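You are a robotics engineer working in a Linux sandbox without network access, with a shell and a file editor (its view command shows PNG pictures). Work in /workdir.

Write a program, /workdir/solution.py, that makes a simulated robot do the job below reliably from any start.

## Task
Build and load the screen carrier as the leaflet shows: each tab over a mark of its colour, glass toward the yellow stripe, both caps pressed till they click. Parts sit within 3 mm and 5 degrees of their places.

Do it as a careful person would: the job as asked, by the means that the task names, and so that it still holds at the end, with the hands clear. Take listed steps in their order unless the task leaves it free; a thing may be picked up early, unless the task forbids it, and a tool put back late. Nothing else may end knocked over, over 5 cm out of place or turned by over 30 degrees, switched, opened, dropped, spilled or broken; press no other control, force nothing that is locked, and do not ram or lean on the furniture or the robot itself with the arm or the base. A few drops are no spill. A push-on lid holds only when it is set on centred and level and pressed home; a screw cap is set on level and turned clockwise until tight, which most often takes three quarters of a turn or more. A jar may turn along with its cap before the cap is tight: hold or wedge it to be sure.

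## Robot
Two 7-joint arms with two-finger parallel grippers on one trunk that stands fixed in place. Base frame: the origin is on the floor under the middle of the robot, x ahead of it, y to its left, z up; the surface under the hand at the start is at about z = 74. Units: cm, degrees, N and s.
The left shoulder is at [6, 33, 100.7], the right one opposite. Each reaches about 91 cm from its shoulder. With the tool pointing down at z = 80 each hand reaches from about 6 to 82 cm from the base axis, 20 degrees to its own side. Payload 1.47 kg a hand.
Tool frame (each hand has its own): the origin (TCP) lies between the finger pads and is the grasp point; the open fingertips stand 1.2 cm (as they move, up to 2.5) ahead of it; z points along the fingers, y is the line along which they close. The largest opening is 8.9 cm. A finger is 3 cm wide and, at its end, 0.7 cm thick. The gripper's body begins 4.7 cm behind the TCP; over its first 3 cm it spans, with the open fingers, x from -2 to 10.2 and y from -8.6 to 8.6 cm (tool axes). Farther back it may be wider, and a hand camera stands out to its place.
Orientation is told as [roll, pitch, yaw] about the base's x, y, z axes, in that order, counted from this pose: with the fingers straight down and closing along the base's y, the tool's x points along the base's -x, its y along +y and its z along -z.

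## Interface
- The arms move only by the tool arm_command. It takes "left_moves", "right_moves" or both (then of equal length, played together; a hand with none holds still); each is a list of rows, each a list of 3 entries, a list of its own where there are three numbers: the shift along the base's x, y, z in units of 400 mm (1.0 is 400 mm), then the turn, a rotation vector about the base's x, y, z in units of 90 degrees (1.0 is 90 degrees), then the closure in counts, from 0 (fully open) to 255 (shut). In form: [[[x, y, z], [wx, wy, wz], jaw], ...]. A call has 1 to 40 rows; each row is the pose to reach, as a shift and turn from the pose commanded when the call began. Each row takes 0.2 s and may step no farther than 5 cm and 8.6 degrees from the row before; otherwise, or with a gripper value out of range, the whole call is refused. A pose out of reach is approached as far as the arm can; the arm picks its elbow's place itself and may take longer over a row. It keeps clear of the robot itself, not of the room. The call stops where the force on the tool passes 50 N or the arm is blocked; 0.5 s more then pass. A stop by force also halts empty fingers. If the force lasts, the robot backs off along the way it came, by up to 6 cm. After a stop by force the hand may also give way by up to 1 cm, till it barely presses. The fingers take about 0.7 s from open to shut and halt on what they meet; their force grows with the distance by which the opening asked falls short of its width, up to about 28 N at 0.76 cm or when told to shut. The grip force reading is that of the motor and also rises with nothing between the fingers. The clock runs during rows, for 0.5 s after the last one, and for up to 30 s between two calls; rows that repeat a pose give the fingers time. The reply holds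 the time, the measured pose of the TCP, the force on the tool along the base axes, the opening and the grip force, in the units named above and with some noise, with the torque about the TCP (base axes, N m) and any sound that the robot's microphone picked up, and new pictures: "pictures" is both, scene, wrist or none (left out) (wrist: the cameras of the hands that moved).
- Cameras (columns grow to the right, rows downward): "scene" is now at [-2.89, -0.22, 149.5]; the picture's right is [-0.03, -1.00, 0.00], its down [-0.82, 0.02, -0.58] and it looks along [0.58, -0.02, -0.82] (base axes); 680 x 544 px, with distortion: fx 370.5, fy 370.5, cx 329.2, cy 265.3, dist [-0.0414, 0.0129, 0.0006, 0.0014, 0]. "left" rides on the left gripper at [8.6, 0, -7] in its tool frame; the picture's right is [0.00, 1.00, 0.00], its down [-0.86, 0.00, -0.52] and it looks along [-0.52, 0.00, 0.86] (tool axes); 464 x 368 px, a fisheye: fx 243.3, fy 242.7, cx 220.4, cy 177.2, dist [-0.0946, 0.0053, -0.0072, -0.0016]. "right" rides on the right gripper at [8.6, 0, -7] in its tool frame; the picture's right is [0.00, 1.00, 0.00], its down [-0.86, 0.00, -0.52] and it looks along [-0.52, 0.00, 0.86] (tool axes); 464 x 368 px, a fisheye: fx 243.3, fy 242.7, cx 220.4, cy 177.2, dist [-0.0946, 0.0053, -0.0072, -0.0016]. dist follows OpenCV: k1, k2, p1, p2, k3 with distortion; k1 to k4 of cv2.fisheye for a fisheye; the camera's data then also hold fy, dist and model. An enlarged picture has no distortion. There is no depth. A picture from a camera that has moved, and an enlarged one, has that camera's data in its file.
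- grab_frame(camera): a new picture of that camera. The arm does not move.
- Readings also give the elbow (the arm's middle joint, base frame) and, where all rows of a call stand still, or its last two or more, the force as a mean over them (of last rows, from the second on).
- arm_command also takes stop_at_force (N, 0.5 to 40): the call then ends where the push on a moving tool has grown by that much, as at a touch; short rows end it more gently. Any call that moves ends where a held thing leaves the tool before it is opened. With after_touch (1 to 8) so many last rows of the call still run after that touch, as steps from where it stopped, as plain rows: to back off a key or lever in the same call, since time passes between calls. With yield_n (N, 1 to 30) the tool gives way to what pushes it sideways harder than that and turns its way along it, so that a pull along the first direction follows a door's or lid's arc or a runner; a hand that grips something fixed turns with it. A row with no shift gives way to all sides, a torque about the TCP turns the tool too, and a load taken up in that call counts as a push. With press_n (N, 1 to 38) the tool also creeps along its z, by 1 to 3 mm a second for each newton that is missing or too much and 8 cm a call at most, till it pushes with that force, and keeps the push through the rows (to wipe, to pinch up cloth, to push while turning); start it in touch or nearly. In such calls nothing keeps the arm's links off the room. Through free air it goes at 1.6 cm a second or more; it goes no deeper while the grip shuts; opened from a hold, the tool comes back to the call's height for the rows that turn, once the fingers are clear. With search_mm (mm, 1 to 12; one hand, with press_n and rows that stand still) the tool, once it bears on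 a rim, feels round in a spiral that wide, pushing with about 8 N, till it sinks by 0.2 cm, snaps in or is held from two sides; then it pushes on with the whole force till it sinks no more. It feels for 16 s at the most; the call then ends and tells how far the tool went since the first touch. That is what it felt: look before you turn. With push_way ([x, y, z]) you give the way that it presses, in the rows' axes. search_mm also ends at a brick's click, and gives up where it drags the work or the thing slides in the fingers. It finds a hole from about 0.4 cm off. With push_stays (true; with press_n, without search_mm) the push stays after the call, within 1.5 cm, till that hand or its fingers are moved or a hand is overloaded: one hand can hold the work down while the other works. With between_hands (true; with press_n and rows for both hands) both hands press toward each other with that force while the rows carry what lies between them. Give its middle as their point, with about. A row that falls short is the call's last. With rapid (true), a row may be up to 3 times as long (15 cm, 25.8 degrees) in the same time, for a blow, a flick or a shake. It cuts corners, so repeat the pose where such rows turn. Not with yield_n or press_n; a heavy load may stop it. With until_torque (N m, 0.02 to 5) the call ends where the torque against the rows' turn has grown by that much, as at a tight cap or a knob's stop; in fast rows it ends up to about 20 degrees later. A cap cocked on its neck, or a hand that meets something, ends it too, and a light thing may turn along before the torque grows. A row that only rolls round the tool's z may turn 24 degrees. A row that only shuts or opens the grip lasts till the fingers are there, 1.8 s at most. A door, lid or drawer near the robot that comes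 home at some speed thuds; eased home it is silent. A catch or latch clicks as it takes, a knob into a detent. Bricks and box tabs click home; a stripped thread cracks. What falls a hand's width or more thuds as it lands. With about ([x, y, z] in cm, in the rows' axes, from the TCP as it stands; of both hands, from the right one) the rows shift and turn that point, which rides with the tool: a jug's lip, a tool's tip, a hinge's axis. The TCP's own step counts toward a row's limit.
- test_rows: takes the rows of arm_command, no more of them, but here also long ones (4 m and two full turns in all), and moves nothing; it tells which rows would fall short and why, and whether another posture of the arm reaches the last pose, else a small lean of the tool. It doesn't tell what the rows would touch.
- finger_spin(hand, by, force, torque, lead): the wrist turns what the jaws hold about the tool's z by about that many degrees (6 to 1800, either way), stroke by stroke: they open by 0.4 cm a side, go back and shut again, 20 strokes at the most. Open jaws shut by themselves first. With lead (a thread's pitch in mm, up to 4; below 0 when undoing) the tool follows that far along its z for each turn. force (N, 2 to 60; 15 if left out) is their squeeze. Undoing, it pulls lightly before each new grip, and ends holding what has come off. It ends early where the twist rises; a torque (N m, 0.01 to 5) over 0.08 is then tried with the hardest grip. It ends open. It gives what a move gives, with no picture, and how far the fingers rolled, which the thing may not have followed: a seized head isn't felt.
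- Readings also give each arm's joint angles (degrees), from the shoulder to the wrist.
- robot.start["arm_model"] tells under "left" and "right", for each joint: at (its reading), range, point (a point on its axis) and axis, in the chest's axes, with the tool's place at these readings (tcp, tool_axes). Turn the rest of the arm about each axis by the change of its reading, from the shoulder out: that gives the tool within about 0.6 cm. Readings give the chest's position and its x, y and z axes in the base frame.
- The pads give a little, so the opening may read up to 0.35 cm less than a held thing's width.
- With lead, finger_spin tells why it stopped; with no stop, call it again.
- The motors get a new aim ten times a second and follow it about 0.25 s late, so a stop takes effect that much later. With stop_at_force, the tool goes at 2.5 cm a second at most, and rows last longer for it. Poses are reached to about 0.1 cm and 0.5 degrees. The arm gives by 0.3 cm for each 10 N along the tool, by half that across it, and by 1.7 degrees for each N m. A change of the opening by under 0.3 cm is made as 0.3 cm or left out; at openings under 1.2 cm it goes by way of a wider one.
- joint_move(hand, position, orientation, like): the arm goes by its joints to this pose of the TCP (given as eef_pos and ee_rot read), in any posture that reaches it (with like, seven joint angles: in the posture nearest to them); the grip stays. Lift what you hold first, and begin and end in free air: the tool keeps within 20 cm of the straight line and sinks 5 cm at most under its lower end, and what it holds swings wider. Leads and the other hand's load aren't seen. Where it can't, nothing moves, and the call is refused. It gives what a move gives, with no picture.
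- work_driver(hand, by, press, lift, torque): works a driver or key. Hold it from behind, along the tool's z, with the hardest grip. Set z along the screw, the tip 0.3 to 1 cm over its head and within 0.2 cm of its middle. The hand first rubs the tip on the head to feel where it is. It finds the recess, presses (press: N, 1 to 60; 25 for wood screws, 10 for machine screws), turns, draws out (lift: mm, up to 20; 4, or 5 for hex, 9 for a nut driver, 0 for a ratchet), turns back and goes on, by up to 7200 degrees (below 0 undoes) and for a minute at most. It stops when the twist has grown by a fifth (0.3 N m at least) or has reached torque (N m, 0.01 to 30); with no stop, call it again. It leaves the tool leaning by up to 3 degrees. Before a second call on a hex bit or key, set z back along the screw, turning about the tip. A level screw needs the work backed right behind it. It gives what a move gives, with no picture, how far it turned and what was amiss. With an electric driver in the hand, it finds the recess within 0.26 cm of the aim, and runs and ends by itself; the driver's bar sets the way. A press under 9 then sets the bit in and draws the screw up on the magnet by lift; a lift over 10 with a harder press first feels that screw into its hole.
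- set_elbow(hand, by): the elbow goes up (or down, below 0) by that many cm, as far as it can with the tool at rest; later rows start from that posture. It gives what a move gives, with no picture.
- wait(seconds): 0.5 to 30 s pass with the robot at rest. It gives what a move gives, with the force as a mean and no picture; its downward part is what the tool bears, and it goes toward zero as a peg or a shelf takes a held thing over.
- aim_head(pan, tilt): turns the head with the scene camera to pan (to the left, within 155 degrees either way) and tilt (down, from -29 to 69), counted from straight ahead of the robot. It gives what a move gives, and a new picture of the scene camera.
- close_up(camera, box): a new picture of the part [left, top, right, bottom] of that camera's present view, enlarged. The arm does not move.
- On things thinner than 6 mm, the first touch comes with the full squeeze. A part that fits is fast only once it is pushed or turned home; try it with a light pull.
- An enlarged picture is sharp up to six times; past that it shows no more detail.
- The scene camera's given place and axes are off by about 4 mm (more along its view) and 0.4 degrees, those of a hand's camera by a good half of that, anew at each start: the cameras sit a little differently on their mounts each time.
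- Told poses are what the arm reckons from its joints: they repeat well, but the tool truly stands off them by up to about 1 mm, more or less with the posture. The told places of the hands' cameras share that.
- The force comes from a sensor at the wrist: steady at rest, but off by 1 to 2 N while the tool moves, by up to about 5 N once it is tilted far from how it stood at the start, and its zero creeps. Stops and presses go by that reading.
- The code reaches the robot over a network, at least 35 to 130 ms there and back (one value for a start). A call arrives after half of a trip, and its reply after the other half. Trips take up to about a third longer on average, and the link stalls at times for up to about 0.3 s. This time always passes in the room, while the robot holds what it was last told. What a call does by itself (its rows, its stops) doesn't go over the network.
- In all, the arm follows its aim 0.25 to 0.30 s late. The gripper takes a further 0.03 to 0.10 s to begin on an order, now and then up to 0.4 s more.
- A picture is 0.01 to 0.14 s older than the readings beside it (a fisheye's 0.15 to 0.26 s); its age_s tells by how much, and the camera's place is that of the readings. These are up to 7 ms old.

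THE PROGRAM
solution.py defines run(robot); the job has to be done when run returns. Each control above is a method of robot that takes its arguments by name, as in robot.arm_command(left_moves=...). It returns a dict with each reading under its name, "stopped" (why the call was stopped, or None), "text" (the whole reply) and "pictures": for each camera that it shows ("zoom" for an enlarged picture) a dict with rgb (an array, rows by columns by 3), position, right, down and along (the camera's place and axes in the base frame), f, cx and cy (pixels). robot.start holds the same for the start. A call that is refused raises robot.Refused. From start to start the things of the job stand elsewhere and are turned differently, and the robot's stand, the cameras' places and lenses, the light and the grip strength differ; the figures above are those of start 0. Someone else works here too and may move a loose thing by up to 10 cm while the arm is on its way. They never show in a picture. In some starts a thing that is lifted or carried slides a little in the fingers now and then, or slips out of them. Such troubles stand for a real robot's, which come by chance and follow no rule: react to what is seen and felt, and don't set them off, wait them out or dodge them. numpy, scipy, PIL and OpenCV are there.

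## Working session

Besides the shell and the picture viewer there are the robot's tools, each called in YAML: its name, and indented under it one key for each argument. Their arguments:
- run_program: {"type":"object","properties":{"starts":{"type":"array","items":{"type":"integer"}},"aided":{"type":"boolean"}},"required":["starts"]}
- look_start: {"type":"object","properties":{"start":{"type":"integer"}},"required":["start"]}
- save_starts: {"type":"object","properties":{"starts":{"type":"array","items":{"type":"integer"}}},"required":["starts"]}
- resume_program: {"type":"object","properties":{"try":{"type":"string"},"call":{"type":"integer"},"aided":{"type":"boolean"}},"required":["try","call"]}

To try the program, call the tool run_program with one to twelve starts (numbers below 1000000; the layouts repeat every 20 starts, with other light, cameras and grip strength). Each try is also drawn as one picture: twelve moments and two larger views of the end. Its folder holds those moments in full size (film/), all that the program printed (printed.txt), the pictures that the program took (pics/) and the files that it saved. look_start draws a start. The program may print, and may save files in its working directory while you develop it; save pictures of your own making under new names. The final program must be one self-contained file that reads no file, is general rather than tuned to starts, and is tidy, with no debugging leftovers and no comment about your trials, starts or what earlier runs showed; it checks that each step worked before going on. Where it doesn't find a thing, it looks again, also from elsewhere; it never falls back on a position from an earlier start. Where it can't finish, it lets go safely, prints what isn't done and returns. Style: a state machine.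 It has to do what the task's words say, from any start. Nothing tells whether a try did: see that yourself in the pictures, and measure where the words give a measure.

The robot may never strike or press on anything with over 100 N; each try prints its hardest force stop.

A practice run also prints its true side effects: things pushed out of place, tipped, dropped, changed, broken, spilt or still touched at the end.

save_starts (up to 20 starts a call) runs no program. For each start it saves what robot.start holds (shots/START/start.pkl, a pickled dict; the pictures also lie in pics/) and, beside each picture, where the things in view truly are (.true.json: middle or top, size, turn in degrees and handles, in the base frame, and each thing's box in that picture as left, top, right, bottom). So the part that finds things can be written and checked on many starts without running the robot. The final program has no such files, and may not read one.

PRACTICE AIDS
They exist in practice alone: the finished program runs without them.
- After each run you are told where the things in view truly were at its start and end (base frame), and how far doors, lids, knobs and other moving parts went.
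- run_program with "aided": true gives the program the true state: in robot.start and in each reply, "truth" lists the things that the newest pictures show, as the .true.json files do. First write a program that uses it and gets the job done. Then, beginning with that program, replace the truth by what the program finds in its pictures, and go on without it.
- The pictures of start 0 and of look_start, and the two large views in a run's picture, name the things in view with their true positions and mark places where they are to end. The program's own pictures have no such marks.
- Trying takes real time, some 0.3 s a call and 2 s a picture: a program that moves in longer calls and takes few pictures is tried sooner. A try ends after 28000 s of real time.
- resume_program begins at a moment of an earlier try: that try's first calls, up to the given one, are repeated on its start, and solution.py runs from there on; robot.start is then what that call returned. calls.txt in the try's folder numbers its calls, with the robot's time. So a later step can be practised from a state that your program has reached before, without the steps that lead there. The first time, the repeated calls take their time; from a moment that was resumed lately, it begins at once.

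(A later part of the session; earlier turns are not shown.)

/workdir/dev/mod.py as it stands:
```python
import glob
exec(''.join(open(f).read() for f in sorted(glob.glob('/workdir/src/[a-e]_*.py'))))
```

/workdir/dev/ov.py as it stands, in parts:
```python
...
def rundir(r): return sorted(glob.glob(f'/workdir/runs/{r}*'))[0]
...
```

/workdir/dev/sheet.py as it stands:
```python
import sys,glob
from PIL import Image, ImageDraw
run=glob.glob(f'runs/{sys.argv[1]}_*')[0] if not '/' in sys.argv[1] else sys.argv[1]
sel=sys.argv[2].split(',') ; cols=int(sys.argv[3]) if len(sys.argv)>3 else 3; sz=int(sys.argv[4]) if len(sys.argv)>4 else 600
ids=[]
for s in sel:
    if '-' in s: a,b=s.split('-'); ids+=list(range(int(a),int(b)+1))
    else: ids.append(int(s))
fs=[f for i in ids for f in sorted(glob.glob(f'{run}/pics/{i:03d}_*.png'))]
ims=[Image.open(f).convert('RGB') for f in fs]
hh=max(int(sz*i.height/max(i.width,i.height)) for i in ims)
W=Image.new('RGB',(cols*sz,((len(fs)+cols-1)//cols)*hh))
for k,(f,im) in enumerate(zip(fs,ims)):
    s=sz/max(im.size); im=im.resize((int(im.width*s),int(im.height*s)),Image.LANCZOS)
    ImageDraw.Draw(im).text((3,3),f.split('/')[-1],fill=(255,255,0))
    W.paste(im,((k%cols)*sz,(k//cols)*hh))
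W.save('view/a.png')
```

```bash
cd /workdir && cut -c1-230 runs/013_start0/log.txt | head -150; wc -l src/*.py
```

```text
find_base side panel step 0
    #1 t5 l n22 [38.35 45.26 102.68] [0.0 0.2 165.0] F [0.1 0.0 -0.2] M [0.02 0.02 0.00] o 8.89   
    #2 t8 l n10 [35.98 57.03 101.99] [-0.1 -0.3 -140.1] F [0.3 -0.1 0.0] M [0.00 0.04 -0.01] o 8.89   
    #3 t13 r n22 [36.00 -56.99 102.03] [-0.1 0.0 140.1] F [0.2 -0.1 0.0] M [0.00 0.03 -0.01] o 8.89   
    #4 aim_head {'pan': 0.0, 'tilt': 48.0} 
      search pic7 base 0.2s 0.89[48.4 -4.8 6.0]
      fit1 pic7 base sup 0.99 of 240 moved [0.20 0.09 0.00 1.13 0.00 0.00] at [48.59 -4.69 74.00 7.13] truth [0.95 -0.53 0.00] -0.1 tilt 0
calibrate side panel step 0
    #8 t19 l n22 [50.01 0.21 89.75] [0.1 0.0 56.1] F [0.1 0.0 0.0] M [0.00 0.01 -0.01] o 8.89   
    #9 t21 l n4 [50.65 -2.44 89.19] [-0.1 0.0 48.5] F [0.2 0.2 -0.2] M [-0.02 0.04 0.00] o 8.89   
      search pic10 base 0.1s 0.96[49.4 -5.3 6.1]
      fit2 pic10 base sup 1.00 of 274 moved [0.12 0.01 -0.21 0.82 0.11 -0.05] at [49.51 -5.27 73.79 6.94] truth [0.11 0.16 0.21] 0.1 tilt 0
    #11 t25 l n16 [47.29 -3.25 89.15] [0.0 0.0 138.7] F [0.5 0.2 0.0] M [-0.02 0.07 0.00] o 8.89   
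      search pic12 base 0.1s 1.03[49.9 -5.3 6.9]
      fit3 pic12 base sup 1.00 of 280 moved [-0.15 0.12 -0.23 -0.09 0.00 -0.15] at [49.74 -5.17 73.77 6.85] truth [-0.13 0.08 0.23] 0.1 tilt 0
    #13 t29 l n16 [47.82 -7.43 89.19] [0.0 -0.1 -131.1] F [0.3 0.6 0.0] M [-0.08 0.04 0.01] o 8.89   
      search pic14 base 0.1s 1.03[49.7 -5.0 6.9]
      fit4 pic14 base sup 1.00 of 281 moved [-0.09 0.01 -0.23 0.02 -0.04 -0.01] at [49.66 -4.96 73.77 6.88] truth [-0.07 -0.13 0.23] 0.1 tilt 0
    #15 t35 l n27 [36.01 57.00 102.02] [-0.1 0.3 -140.0] F [0.2 0.1 -0.3] M [-0.01 0.03 0.00] o 8.89   
    #16 t40 r n24 [47.96 -2.58 89.19] [0.0 -0.1 122.7] F [-0.2 0.3 0.1] M [-0.04 -0.03 -0.02] o 8.89   
      search pic17 base 0.1s 1.03[49.4 -5.5 7.0]
      fit5 pic17 base sup 1.00 of 282 moved [0.03 0.03 0.06 0.27 0.28 -0.13] at [49.41 -5.47 74.06 7.24] truth [0.23 0.34 -0.06] -0.2 tilt 0
    #18 t44 r n16 [46.94 -7.08 89.22] [-0.1 0.0 -147.8] F [0.1 0.0 0.1] M [-0.01 0.00 0.00] o 8.89   
      search pic19 base 0.1s 1.03[49.8 -5.3 7.2]
      fit6 pic19 base sup 1.00 of 279 moved [0.03 0.07 0.06 -0.01 0.03 -0.22] at [49.83 -5.19 74.06 7.24] truth [-0.22 0.12 -0.06] -0.2 tilt 0
    #20 t48 r n16 [51.40 -7.76 89.22] [0.1 0.1 -57.7] F [-0.3 -0.1 -0.1] M [0.01 -0.04 -0.01] o 8.89   
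      search pic21 base 0.1s 1.00[49.6 -4.8 8.2]
      fit7 pic21 base sup 1.00 of 280 moved [-0.05 0.06 0.08 -1.04 -0.17 0.11] at [49.58 -4.74 74.08 7.20] truth [-0.02 -0.35 -0.08] -0.2 tilt 0
      search pic21 screen holder 1.0s 0.23[49.1 -28.5 90.0] 0.13[47.3 -4.8 4.0] 0.11[40.4 -28.2 88.0]
      search pic21 side panel 0.5s 0.82[45.5 18.3 -178.0] 0.79[45.2 21.9 -178.0]
      search pic21 cross rail 0.3s 0.78[45.8 15.0 2.0] 0.78[45.8 11.1 2.0] 0.56[99.8 -56.7 102.0] 0.55[94.1 -60.0 138.0] 0.55[92.0 -64.8 162.0]
      search pic21 keeper bar 0.4s 1.03[54.2 35.7 8.0] 0.55[46.4 13.2 4.0]
      search pic21 cap 0.3s 1.03[59.4 -42.4 0.0] 0.95[66.4 -28.6 0.0] 0.75[31.8 13.2 0.0] 0.75[31.8 9.8 0.0] 0.70[31.6 17.0 0.0] 0.70[31.6 20.8 0.0]
      cameras [0.06 0.23 -0.11 -0.09 0.01 -0.07] [-0.17 0.18 0.19 -0.03 -0.24 0.01] [49.49 -5.11 74.00 7.12 0.00 0.00] (array([ 0.11297627, -0.00605023,  0.        ]), np.float64(-0.11985085967569375), 0)
choose side panel step 0
    #22 t57 r n25 [36.00 -57.01 102.05] [-0.1 -0.2 140.0] F [-0.2 0.1 -0.4] M [-0.03 -0.04 -0.02] o 8.89   
      plan left 0.0 [0.0 0.0 -0.7 0.0 0.0 0.0] [0.0 0.0 -0.7 0.0 0.0 0.0]
find_part side panel step 0
    #23 t61 l n18 [45.54 18.28 89.14] [-0.1 -0.2 -177.8] F [0.2 0.6 -0.2] M [-0.08 0.04 0.00] o 8.89   
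      search pic24 side panel 0.3s 1.04[45.7 18.5 -176.0]
      fit8 pic24 side panel sup 1.00 of 120 moved [-0.30 0.08 0.00 -0.92 0.00 0.00] at [46.00 18.44 81.10 -176.92] truth [0.00 -0.06 0.00] -0.1 tilt 1
grasp side panel step 0
    #25 t63 l n2 [45.54 18.29 89.14] [-0.1 -0.2 -177.8] F [0.3 0.5 -0.1] M [-0.07 0.06 -0.01] o 2.29   
    #26 t64 l n4 [45.99 18.46 84.59] [-0.1 0.2 -176.8] F [0.2 0.3 0.2] M [-0.04 0.04 0.00] o 2.29   
    #27 t65 l n1 [46.01 18.46 84.61] [-0.1 -0.3 -176.9] F [0.2 0.5 0.0] M [-0.07 0.05 -0.01] o 2.29   
    #28 t66 l n1 [46.02 18.36 84.57] [0.4 0.2 -176.9] F [0.2 0.3 0.1] M [-0.04 0.04 0.00] o 2.29   
    #29 t67 l n1 [46.02 18.45 84.60] [-0.1 -0.3 -176.8] F [0.0 0.2 0.0] M [-0.02 0.00 0.00] o 2.29   
    #30 t69 l n9 [45.99 18.52 80.41] [-0.2 -0.3 -176.8] F [0.3 0.1 -0.1] M [-0.02 0.06 0.00] o 2.29 {'stop_at_force': 6.0}  
    #31 t70 l n2 [45.98 18.52 80.43] [-0.2 -0.3 -176.9] F [0.4 0.1 -0.1] M [-0.04 -0.07 -0.02] o 1.12   
    #32 t72 l n3 [45.98 18.53 82.38] [-0.2 -0.4 -176.8] F [0.4 0.2 -1.3] M [-0.03 0.08 0.00] o 1.12   
align side panel step 0
    #33 t76 l n16 [48.45 3.17 82.34] [0.0 -0.4 -172.9] F [0.2 0.3 -0.7] M [-0.05 0.04 -0.01] o 1.12   
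      held truth: rel [-0.04 -0.02 -0.01] yaw -0.1 tilt 0
      fit9 pic34 side panel sup 0.92 of 52 moved [-0.01 -0.06 0.04 0.06 0.33 -0.00] at [48.47 3.23 83.05 -172.84] truth [-0.01 0.03 -0.05] -0.2 tilt 0
      fit10 pic34 base sup 1.00 of 167 moved [0.10 -0.00 0.00 -0.13 0.00 0.00] at [49.59 -5.10 74.00 6.99] truth [0.01 -0.00 0.00] 0.0 tilt 0
insert side panel step 0
    #35 t77 l n2 [48.55 3.17 82.33] [0.0 -0.4 -172.9] F [0.3 0.0 -0.7] M [-0.01 0.05 0.00] o 1.09   
    #36 t77 l n1 [48.55 3.09 82.25] [0.0 -0.9 -173.4] F [0.4 0.3 -1.3] M [-0.05 0.07 0.00] o 1.09   
    #37 t78 l n1 [48.57 3.08 82.35] [0.0 -0.9 -172.9] F [0.2 -0.1 -1.4] M [0.02 0.05 0.00] o 1.09   
    #38 t79 l n1 [48.54 3.18 82.32] [0.1 -0.4 -172.9] F [0.0 0.3 -1.1] M [-0.04 0.00 0.00] o 1.09   
    #39 t81 l n5 [48.57 3.15 80.49] [0.1 -0.4 -172.9] F [0.3 0.4 0.6] M [-0.05 0.17 -0.06] o 1.12 {'stop_at_force': 7.0} stopped in row 5 (left hand): the force on the tool changed  
      short 0.07
release side panel step 0
    #40 t82 l n2 [48.57 3.15 80.49] [0.0 -0.4 -172.9] F [0.5 0.3 0.1] M [-0.04 0.09 0.01] o 2.03   
    #41 t84 l n5 [48.53 3.20 84.74] [0.0 -0.4 -172.9] F [0.2 0.5 -0.3] M [-0.08 0.03 -0.01] o 2.03   
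check side panel step 0
    #42 t85 l n4 [48.59 3.17 89.18] [0.0 -0.4 -172.9] F [0.0 0.5 0.2] M [-0.07 0.00 -0.01] o 2.03   
    #43 t87 l n2 [48.59 3.17 89.16] [0.0 -0.4 -172.9] F [-0.1 0.3 0.1] M [-0.04 -0.02 -0.01] o 8.89   
      fit11 pic44 side panel sup 0.39 of 120 moved [-0.00 0.16 0.05 -0.07 -0.19 -0.00] at [48.60 3.03 81.18 -173.08] truth [0.00 0.13 0.02] 0.1 tilt 6
choose side panel step 1
      plan left 0.0 [0.0 0.0 -0.7 0.0 0.0 0.0] [0.0 0.0 -0.7 0.0 0.0 0.0]
find_part side panel step 1
    #45 t90 l n11 [45.16 21.86 89.26] [0.0 -0.2 -178.3] F [0.1 0.0 0.0] M [0.00 0.02 0.00] o 8.89   
      search pic46 side panel 0.2s 1.02[45.4 22.2 -177.0]
      fit12 pic46 side panel sup 1.00 of 120 moved [-0.44 0.02 0.00 0.08 0.00 0.00] at [45.84 22.20 81.10 -176.92] truth [0.04 -0.00 0.00] -0.1 tilt 1
grasp side panel step 1
    #47 t92 l n2 [45.17 21.85 89.26] [0.0 -0.2 -178.3] F [0.2 0.0 0.1] M [0.01 0.03 0.00] o 2.29   
    #48 t93 l n4 [45.79 22.27 84.59] [0.1 -0.1 -177.1] F [0.4 0.2 0.2] M [-0.04 0.06 0.00] o 2.29   
    #49 t94 l n1 [45.89 22.14 84.60] [0.1 -0.1 -177.1] F [0.2 0.3 -0.1] M [-0.04 0.03 -0.01] o 2.29   
    #50 t95 l n1 [45.89 22.17 84.60] [-0.4 0.0 -176.6] F [0.1 0.3 0.3] M [-0.04 0.01 -0.01] o 2.29   
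    #51 t96 l n1 [45.78 22.28 84.59] [0.1 0.4 -177.1] F [0.3 0.0 -0.3] M [0.01 0.05 0.00] o 2.29   
    #52 t98 l n9 [45.75 22.26 80.39] [0.1 0.4 -177.1] F [0.3 0.0 0.3] M [0.01 0.05 -0.01] o 2.29 {'stop_at_force': 6.0}  
    #53 t99 l n2 [45.76 22.27 80.40] [0.1 0.4 -177.1] F [-0.5 0.5 2.3] M [0.04 0.26 -0.01] o 1.09   
    #54 t101 l n3 [45.72 22.29 82.40] [0.1 0.4 -177.1] F [-0.3 0.1 -1.2] M [-0.01 -0.02 0.00] o 1.09   
align side panel step 1
    #55 t106 l n26 [50.43 -11.76 92.42] [0.0 0.6 14.5] F [0.2 0.5 -1.4] M [-0.07 0.05 -0.02] o 1.09   
    #56 t108 l n7 [50.65 -13.38 82.31] [-0.2 0.5 6.9] F [0.2 0.2 -1.1] M [-0.02 0.03 -0.01] o 1.09   
      held truth: rel [-0.07 0.01 -0.01] yaw 0.1 tilt 1
      fit13 pic57 side panel sup 0.96 of 47 moved [-0.06 0.05 0.06 0.01 0.06 0.00] at [50.51 -13.34 83.07 6.91] truth [-0.00 -0.04 -0.07] 0.1 tilt 1
      fit14 pic57 base sup 1.00 of 175 moved [-0.08 0.05 0.00 -0.05 0.00 0.00] at [49.51 -5.06 74.00 6.94] truth [0.09 -0.05 0.00] 0.1 tilt 0
insert side panel step 1
    #58 t110 l n2 [50.65 -13.38 82.27] [-0.2 0.5 6.9] F [0.3 0.2 -1.1] M [-0.03 0.04 0.00] o 1.09   
    #59 t110 l n1 [50.65 -13.38 82.27] [-0.2 0.5 6.8] F [0.2 0.3 -1.2] M [-0.04 0.03 -0.01] o 1.09   
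    #60 t111 l n1 [50.68 -13.38 82.26] [0.3 -0.1 6.9] F [0.3 0.3 -1.3] M [-0.05 0.04 -0.01] o 1.09   
    #61 t112 l n1 [50.64 -13.38 82.29] [-0.2 0.5 6.8] F [0.4 0.4 -1.0] M [-0.05 0.07 -0.01] o 1.09   
    #62 t114 l n5 [50.63 -13.38 80.49] [-0.1 0.4 6.8] F [-0.3 0.4 0.2] M [0.02 -0.09 0.01] o 1.09 {'stop_at_force': 7.0} stopped in row 5 (left hand): the force on the tool changed  
      short 0.12
release side panel step 1
    #63 t115 l n2 [50.63 -13.38 80.49] [-0.1 0.4 6.8] F [0.0 0.1 0.2] M [0.00 0.00 0.00] o 2.03   
    #64 t117 l n5 [50.58 -13.36 84.72] [-0.2 0.4 6.8] F [0.0 0.3 -0.1] M [-0.03 0.01 -0.01] o 2.03   
check side panel step 1
    #65 t118 l n4 [50.64 -13.35 89.20] [-0.2 0.4 6.8] F [0.1 0.3 -0.3] M [-0.04 0.02 -0.01] o 2.03   
    #66 t120 l n2 [50.64 -13.35 89.19] [-0.1 0.4 6.8] F [0.2 0.2 -0.3] M [-0.03 0.03 -0.01] o 8.89   
      fit15 pic67 side panel sup 0.54 of 120 moved [-0.02 0.14 0.08 -0.03 -0.12 0.00] at [50.48 -13.21 81.21 6.91] truth [0.03 0.11 -0.01] 0.1 tilt 5
choose cross rail step 2
      plan left 0.2 [1.0 0.0 0.3 180.0 0.0 0.0] [1.0 0.0 0.3 180.0 0.0 0.0]
find_part cross rail step 2
    #68 t125 l n22 [47.00 13.75 89.23] [0.2 0.2 174.3] F [0.2 0.2 0.2] M [-0.02 0.03 -0.01] o 8.89   
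    #69 t126 l n4 [46.78 15.03 89.21] [0.1 0.2 -177.9] F [0.0 0.0 0.2] M [0.02 0.00 -0.01] o 8.89   
      search pic70 cross rail 0.2s 0.98[46.6 15.0 3.0]
      fit16 pic70 cross rail sup 0.95 of 114 moved [-0.37 0.03 0.00 0.06 0.00 0.00] at [46.23 15.01 78.00 3.06] truth [-0.03 -0.01 0.00] -0.1 tilt 0
grasp cross rail step 2
    #71 t128 l n2 [46.78 15.03 89.21] [0.1 0.2 -177.9] F [-0.1 0.1 0.3] M [0.00 -0.01 0.00] o 2.16   
    #72 t130 l n5 [47.29 15.07 81.49] [0.1 -0.1 -176.8] F [-0.1 0.3 0.2] M [-0.04 0.00 -0.01] o 2.16   
    #73 t131 l n1 [47.15 15.07 81.50] [0.1 -0.1 -176.9] F [0.2 0.3 0.2] M [-0.03 0.04 0.00] o 2.16   
    #74 t132 l n1 [47.24 15.07 81.47] [0.1 0.4 -176.9] F [0.0 0.2 0.1] M [-0.01 0.00 -0.01] o 2.16   
    #75 t132 l n1 [47.25 15.06 81.48] [-0.4 -0.1 -176.9] F [0.2 0.3 0.2] M [-0.04 0.03 -0.01] o 2.16   
    #76 t134 l n7 [47.30 15.02 78.33] [-0.4 -0.1 -176.9] F [-0.2 0.2 0.7] M [-0.03 -0.04 -0.02] o 2.16 {'stop_at_force': 6.0}  
    #77 t136 l n2 [47.29 15.02 78.33] [-0.4 -0.1 -176.9] F [0.2 0.2 0.5] M [-0.07 -0.05 -0.03] o 0.81   
    #78 t137 l n3 [47.24 15.06 80.35] [-0.4 -0.1 -176.9] F [0.3 0.2 -0.6] M [-0.01 0.04 -0.02] o 0.81   
align cross rail step 2
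    #79 t142 l n20 [58.74 -2.82 85.82] [0.2 0.0 -82.9] F [0.0 0.6 -0.7] M [-0.08 0.00 -0.01] o 0.81   
      held truth: rel [-0.03 -0.02 0.01] yaw -0.1 tilt 0
      fit17 pic80 cross rail sup 1.00 of 43 moved [-0.01 -0.01 0.12 0.03 -0.29 0.00] at [58.88 -3.89 85.61 97.13] truth [-0.02 -0.01 -0.11] -0.1 tilt 0
      fit18 pic80 base sup 0.93 of 204 moved [0.06 -0.06 0.00 -0.07 0.00 0.00] at [49.58 -5.11 74.00 6.87] truth [0.02 0.01 0.00] 0.1 tilt 0
      fit19 pic80 group sup 0.15 of 48 moved [0.01 -0.01 0.00 0.33 0.00 0.00] at [49.58 -5.12 74.00 7.20] 
insert cross rail step 2
    #81 t143 l n2 [58.74 -2.82 85.84] [0.2 0.0 -82.9] F [0.0 0.7 -0.8] M [-0.09 0.00 -0.01] o 0.81   
    #82 t144 l n1 [58.90 -2.95 85.85] [-0.3 0.1 -82.4] F [-0.1 0.2 -0.3] M [-0.03 -0.02 -0.01] o 0.81   
    #83 t144 l n1 [58.76 -2.97 85.78] [0.1 -0.5 -83.0] F [0.4 -0.2 -0.3] M [0.03 0.06 -0.01] o 0.81   
    #84 t145 l n1 [58.77 -2.80 85.84] [0.2 0.1 -83.0] F [0.0 0.5 -0.8] M [-0.06 0.01 -0.01] o 0.81   
    #85 t147 l n5 [58.77 -2.90 84.98] [0.1 0.2 -83.0] F [0.2 0.1 0.0] M [0.01 0.03 -0.01] o 0.81 {'stop_at_force': 7.0} stopped in row 5 (left hand): the force on the tool changed  
    #86 t148 l n2 [58.88 -2.90 85.90] [0.2 0.0 -83.0] F [-0.1 0.7 -0.5] M [-0.09 -0.02 -0.02] o 0.81   
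!! AGAIN the cross rail does not go in
      short 1.34
align cross rail step 2
    #87 t149 l n3 [58.85 -2.91 85.85] [0.2 0.1 -83.0] F [-0.2 0.8 -0.4] M [-0.11 -0.03 -0.02] o 0.81   
      held truth: rel [-0.03 0.09 -0.02] yaw -0.0 tilt 0
      fit20 pic88 cross rail sup 1.00 of 43 moved [-0.01 0.01 0.14 0.10 -0.16 0.00] at [58.97 -3.97 85.65 97.10] truth [-0.02 0.07 -0.15] -0.1 tilt 0
      fit21 pic88 base sup 0.93 of 204 moved [-0.01 -0.01 0.00 -0.01 0.00 0.00] at [49.57 -5.12 74.00 6.85] truth [0.03 0.02 0.00] 0.1 tilt 0
      fit22 pic88 group sup 0.20 of 51 moved [-0.01 -0.00 0.00 -0.07 0.00 0.00] at [49.56 -5.12 74.00 6.79] 
insert cross rail step 2
    #89 t150 l n2 [58.85 -2.92 85.83] [0.2 0.1 -83.0] F [-0.3 0.8 -0.4] M [-0.10 -0.04 -0.02] o 0.81   
    #90 t151 l n1 [58.75 -3.03 85.83] [-0.4 -0.4 -83.5] F [-0.3 0.3 -0.3] M [-0.04 -0.03 -0.01] o 0.81   
    #91 t152 l n1 [58.76 -2.95 85.83] [0.2 0.1 -83.0] F [0.2 0.2 -0.6] M [-0.02 0.04 -0.01] o 0.81   
    #92 t153 l n1 [58.76 -2.94 85.82] [0.2 0.1 -83.0] F [0.2 0.3 -0.6] M [-0.03 0.03 -0.01] o 0.81   
    #93 t154 l n5 [58.80 -2.97 85.02] [0.4 -0.2 -83.0] F [-0.2 0.4 0.9] M [-0.04 -0.01 -0.01] o 0.81 {'stop_at_force': 7.0} stopped in row 5 (left hand): the force on the tool changed  
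    #94 t155 l n2 [58.83 -2.96 85.79] [0.3 -0.2 -83.0] F [0.2 0.6 -0.5] M [-0.09 0.04 -0.02] o 0.81   
!! AGAIN the cross rail does not go in
      short 1.39
   89 src/a_geometry.py
  268 src/b_vision.py
  190 src/c_parts.py
  232 src/d_arm.py
  110 src/e_plan.py
  284 src/f_job.py
 1173 total
```

```bash
cd /workdir && ls runs/005_start0/pics runs/006_start0/pics | grep png | tr '\n' ' '; cat dev/e3.py; python dev/ov.py 013 11,15,19,17 1.6 2
```

```text
000_left.png 000_right.png 000_scene.png 025_left.png 027_left.png 030_right.png 031_zoom.png 032_zoom.png 033_zoom.png 034_zoom.png 036_zoom.png 047_left.png 049_left.png 052_right.png 053_zoom.png 054_zoom.png 055_zoom.png 056_zoom.png 058_zoom.png 072_left.png 075_zoom.png 076_zoom.png 078_zoom.png 079_zoom.png 000_left.png 000_right.png 000_scene.png 004_zoom.png 006_zoom.png 008_zoom.png 011_zoom.png 013_zoom.png 016_zoom.png 017_zoom.png 025_zoom.png 027_zoom.png 030_right.png 031_zoom.png 037_right.png 040_zoom.png 042_zoom.png 043_zoom.png 052_right.png 055_zoom.png 064_right.png 068_zoom.png 078_right.png 080_zoom.png 082_zoom.png def run(robot):
    b=Bot(robot)
    def camview(h,cam,yaw,pitch):
        R=Rz(yaw)@Ry(pitch)@R0
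        b.move(h,np.array(cam)-R@np.array([8.6,0,-7]),R,hold=2); b.show(h,'view')
    def zooms(h,boxes):
        for bx in boxes: b.zoom(h,bx)
    C=[[170,127,270,227]]
    # bar and base, left hand
    b.move('left',[45,25,105],rpy(0,0,90))
    camview('left',[54.6-9.4,35.8-1.3,92],98,31); zooms('left',C)
    camview('left',[54.6,35.8,100],98,31); zooms('left',[[110,100,330,250]])
    c=np.array([49.6,-5.1,0]); a=Rz(7)
    for sx in (-1,1):
      for sy in (1,):
        camview('left',c+a@[sx*9.5,sy*8.6,0]+[0,0,93],97,31); zooms('left',C)
    camview('left',c+a@[0,-8.6,0]+[0,0,99],97,31); zooms('left',[[110,100,330,250]])
    camview('left',[45.2,18.5+.3,99],93,31); zooms('left',[[110,127,210,227],[230,127,330,227]])
    b.move('left',[45,25,108],rpy(0,0,180))
    b.move('left',[45,25,108],rpy(0,0,270))
    camview('left',[45,9,97],270,-59)
    h='right'
    b.move(h,[45,-30,105],rpy(0,0,-91))
    camview(h,[49.3,-28.6,106],-91,31); zooms(h,[[100,70,340,290]])
    camview(h,[49.3,-36,99],-91,31); zooms(h,C)
    b.move(h,[45,-30,105],rpy(0,0,-181))
    camview(h,[58,-28.6,102],-181,0); b.grab(h); zooms(h,[[100,20,340,260]])
    b.move(h,[45,-30,105],rpy(0,0,-91))
    for (x,y) in [(40.6,-28.5),(46.4,-28.55),(58,-28.7)]:
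        z=82.3
        b.move(h,[x,y,92],rpy(0,0,-91),jaw=205); b.show(h,'above')
        b.move(h,[x,y,z],rpy(0,0,-91),step=1.5,hold=2); b.show(h,'down')
        b.move(h,jaw=255,hold=2); b.show(h,'grip')
        b.grab(h)
        b.move(h,[x,y,95],step=1.5); b.show(h,'up')
        b.move(h,[45,-13,101],rpy(0,0,-180),hold=3); b.show(h,'show')
        zooms('left',[[110,80,330,260]])
        if x<41:
            zooms('left',[[115,120,225,230],[215,120,325,230]])
        b.move(h,[x,y,95],rpy(0,0,-91),hold=2)
        b.move(h,[x,y,z],rpy(0,0,-91),step=1,stop_at_force=6); b.show(h,'down')
        b.move(h,jaw=205); b.move(h,[x,y,92]); b.show(h,'left')
    x,y,z=59.6,-42.6,76.6
    b.move(h,[x,y,92],rpy(0,0,-91),jaw=130)
    b.move(h,[x,y,z],step=1,stop_at_force=6); b.show(h,'down')
    b.move(h,jaw=255,hold=2); b.show(h,'grip')
    b.move(h,[x,y,97],step=1.5); b.show(h,'up'); b.grab(h)
    b.move(h,[45,-8,99],rpy(0,0,-91),hold=3); b.show(h,'show')
    zooms('left',[[180,137,260,217]])
    b.move(h,[45,-8,98],rpy(70,0,0)@R0.T@rpy(0,0,-91),hold=3); b.show(h,'show')
    zooms('left',[[180,137,260,217]])Traceback (most recent call last):
  File "/workdir/dev/ov.py", line 33, in <module>
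    grid([overlay(picture(run,Fs[int(k)]),Fs[int(k)]['edges'],Fs[int(k)]['pose'],s,label=k) for k in sys.argv[2].split(',')],int(sys.argv[4]) if len(sys.argv)>4 else 2)
                  ~~~~~~~^^^^^^^^^^^^^^^^
  File "/workdir/dev/ov.py", line 12, in picture
    f=[f for f in glob.glob(f"{rundir(run)}/pics/{d['pic']:03d}_*.png")][0]
      ~~~~~~~~~~~~~~~~~~~~~~~~~~~~~~~~~~~~~~~~~~~~~~~~~~~~~~~~~~~~~~~~~~^^^
IndexError: list index out of range
```

View /workdir/view/a.png

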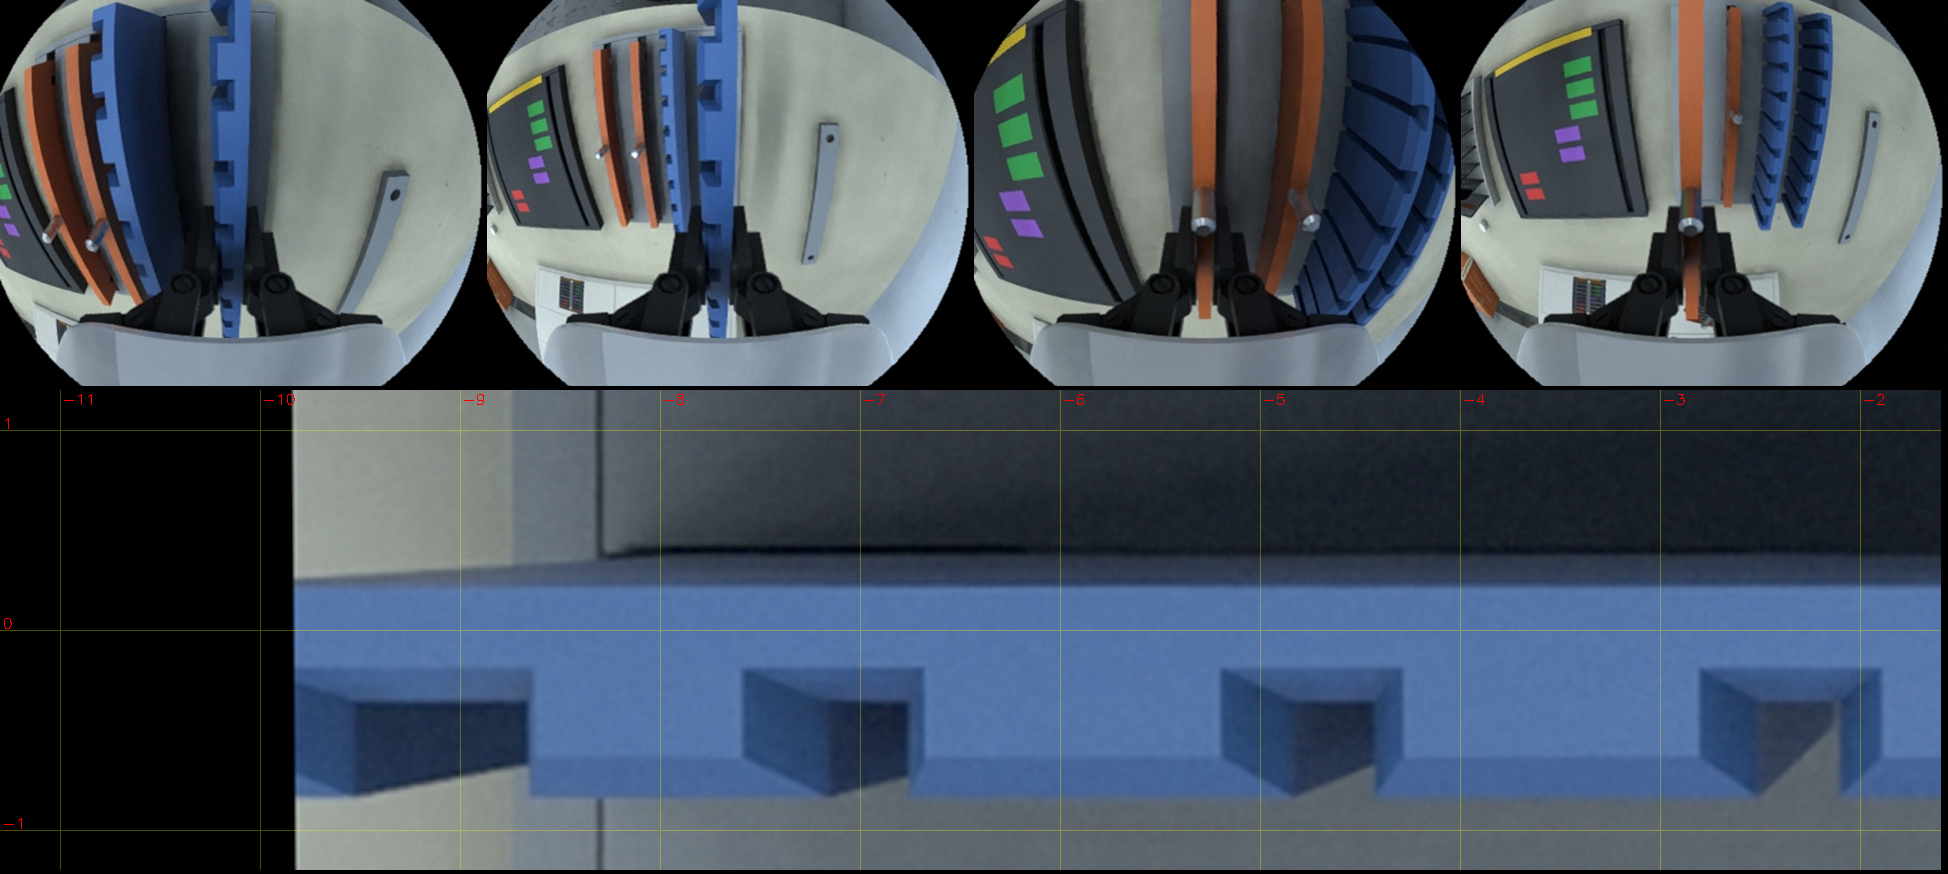

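```bash
cd /workdir && ls runs/013_start0/pics | grep png | tr '\n' ' '; sed -n 1,14p runs/013_start0/calls.txt | cut -c1-150; python dev/sheet.py 005 53-58 3 640
```

```text
000_left.png 000_right.png 000_scene.png 006_scene.png 007_zoom.png 008_zoom.png 009_zoom.png 013_left.png 016_left.png 018_left.png 023_right.png 025_right.png 028_right.png 032_left.png 045_left.png 057_left.png 059_left.png 073_left.png 084_left.png 088_left.png 100_left.png 108_left.png 117_left.png 126_left.png 134_left.png 1 5.0 s arm_command
2 7.7 s arm_command
3 12.7 s arm_command
4 13.8 s aim_head
5 13.9 s close_up
6 14.0 s close_up
7 14.1 s close_up
8 19.4 s arm_command
9 20.8 s arm_command
10 20.9 s grab_frame
11 24.8 s arm_command
12 24.9 s grab_frame
13 28.8 s arm_command
14 28.9 s grab_frame
```

View /workdir/view/a.png

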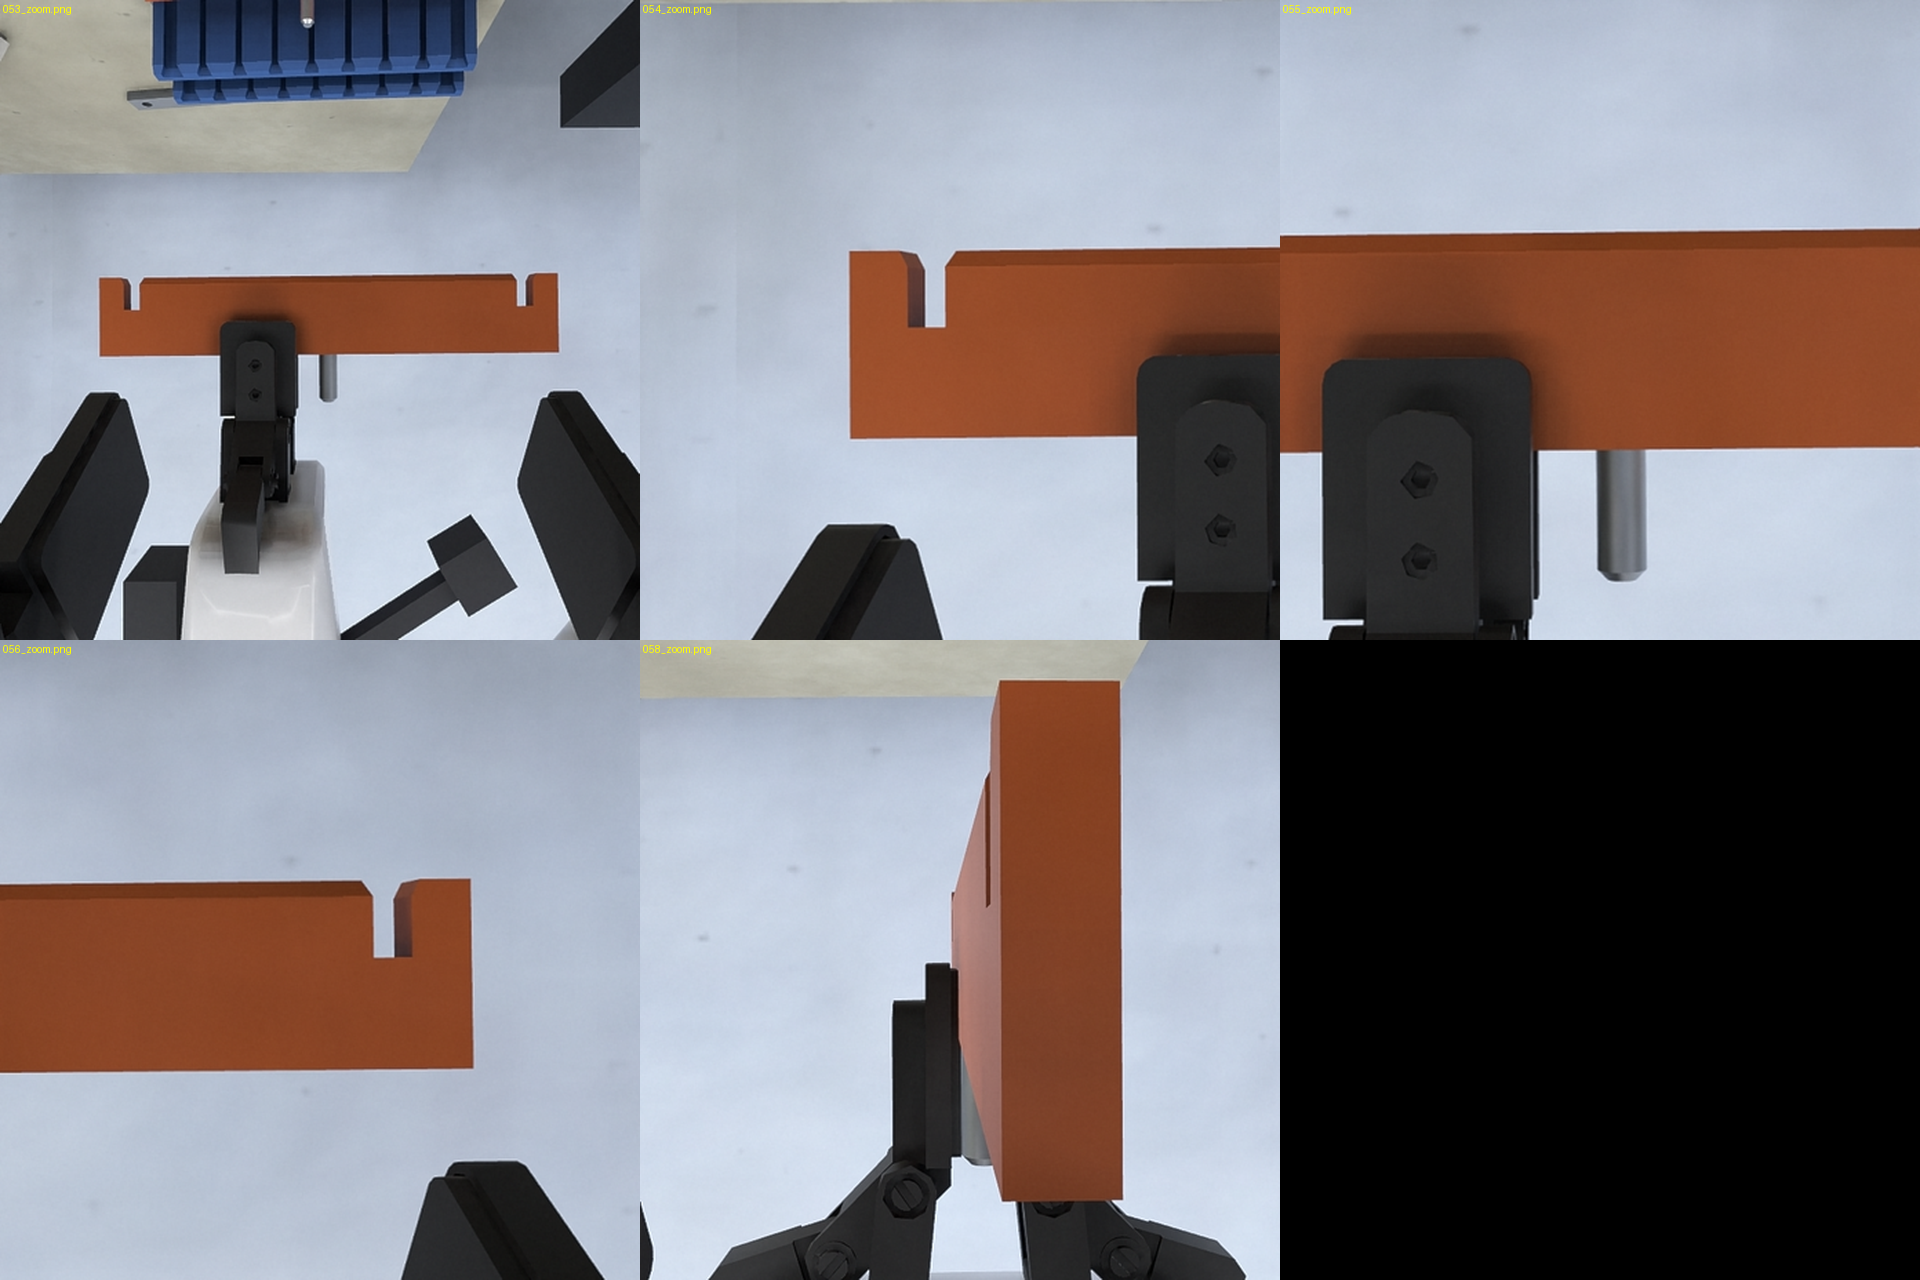

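```bash
cd /workdir && python - <<'E'
s=open('dev/ov.py').read()
s=s.replace('''    f=[f for f in glob.glob(f"{rundir(run)}/pics/{d['pic']:03d}_*.png")][0]
''','''    calls=[int(l.split()[0]) for l in open(rundir(run)+'/calls.txt') if l.split()[-1] in ('grab_frame','close_up','aim_head')]
    fs=[f for f in sorted(glob.glob(f"{rundir(run)}/pics/*.png"),key=lambda f:int(f.split('/')[-1].split('_')[0])) if '/000_' not in f]
    f=fs[calls.index(d['pic'])]
''')
open('dev/ov.py','w').write(s)
E
python dev/ov.py 013 11,15,19,17,9,10 1.5 3
```

```text
(no output)
```

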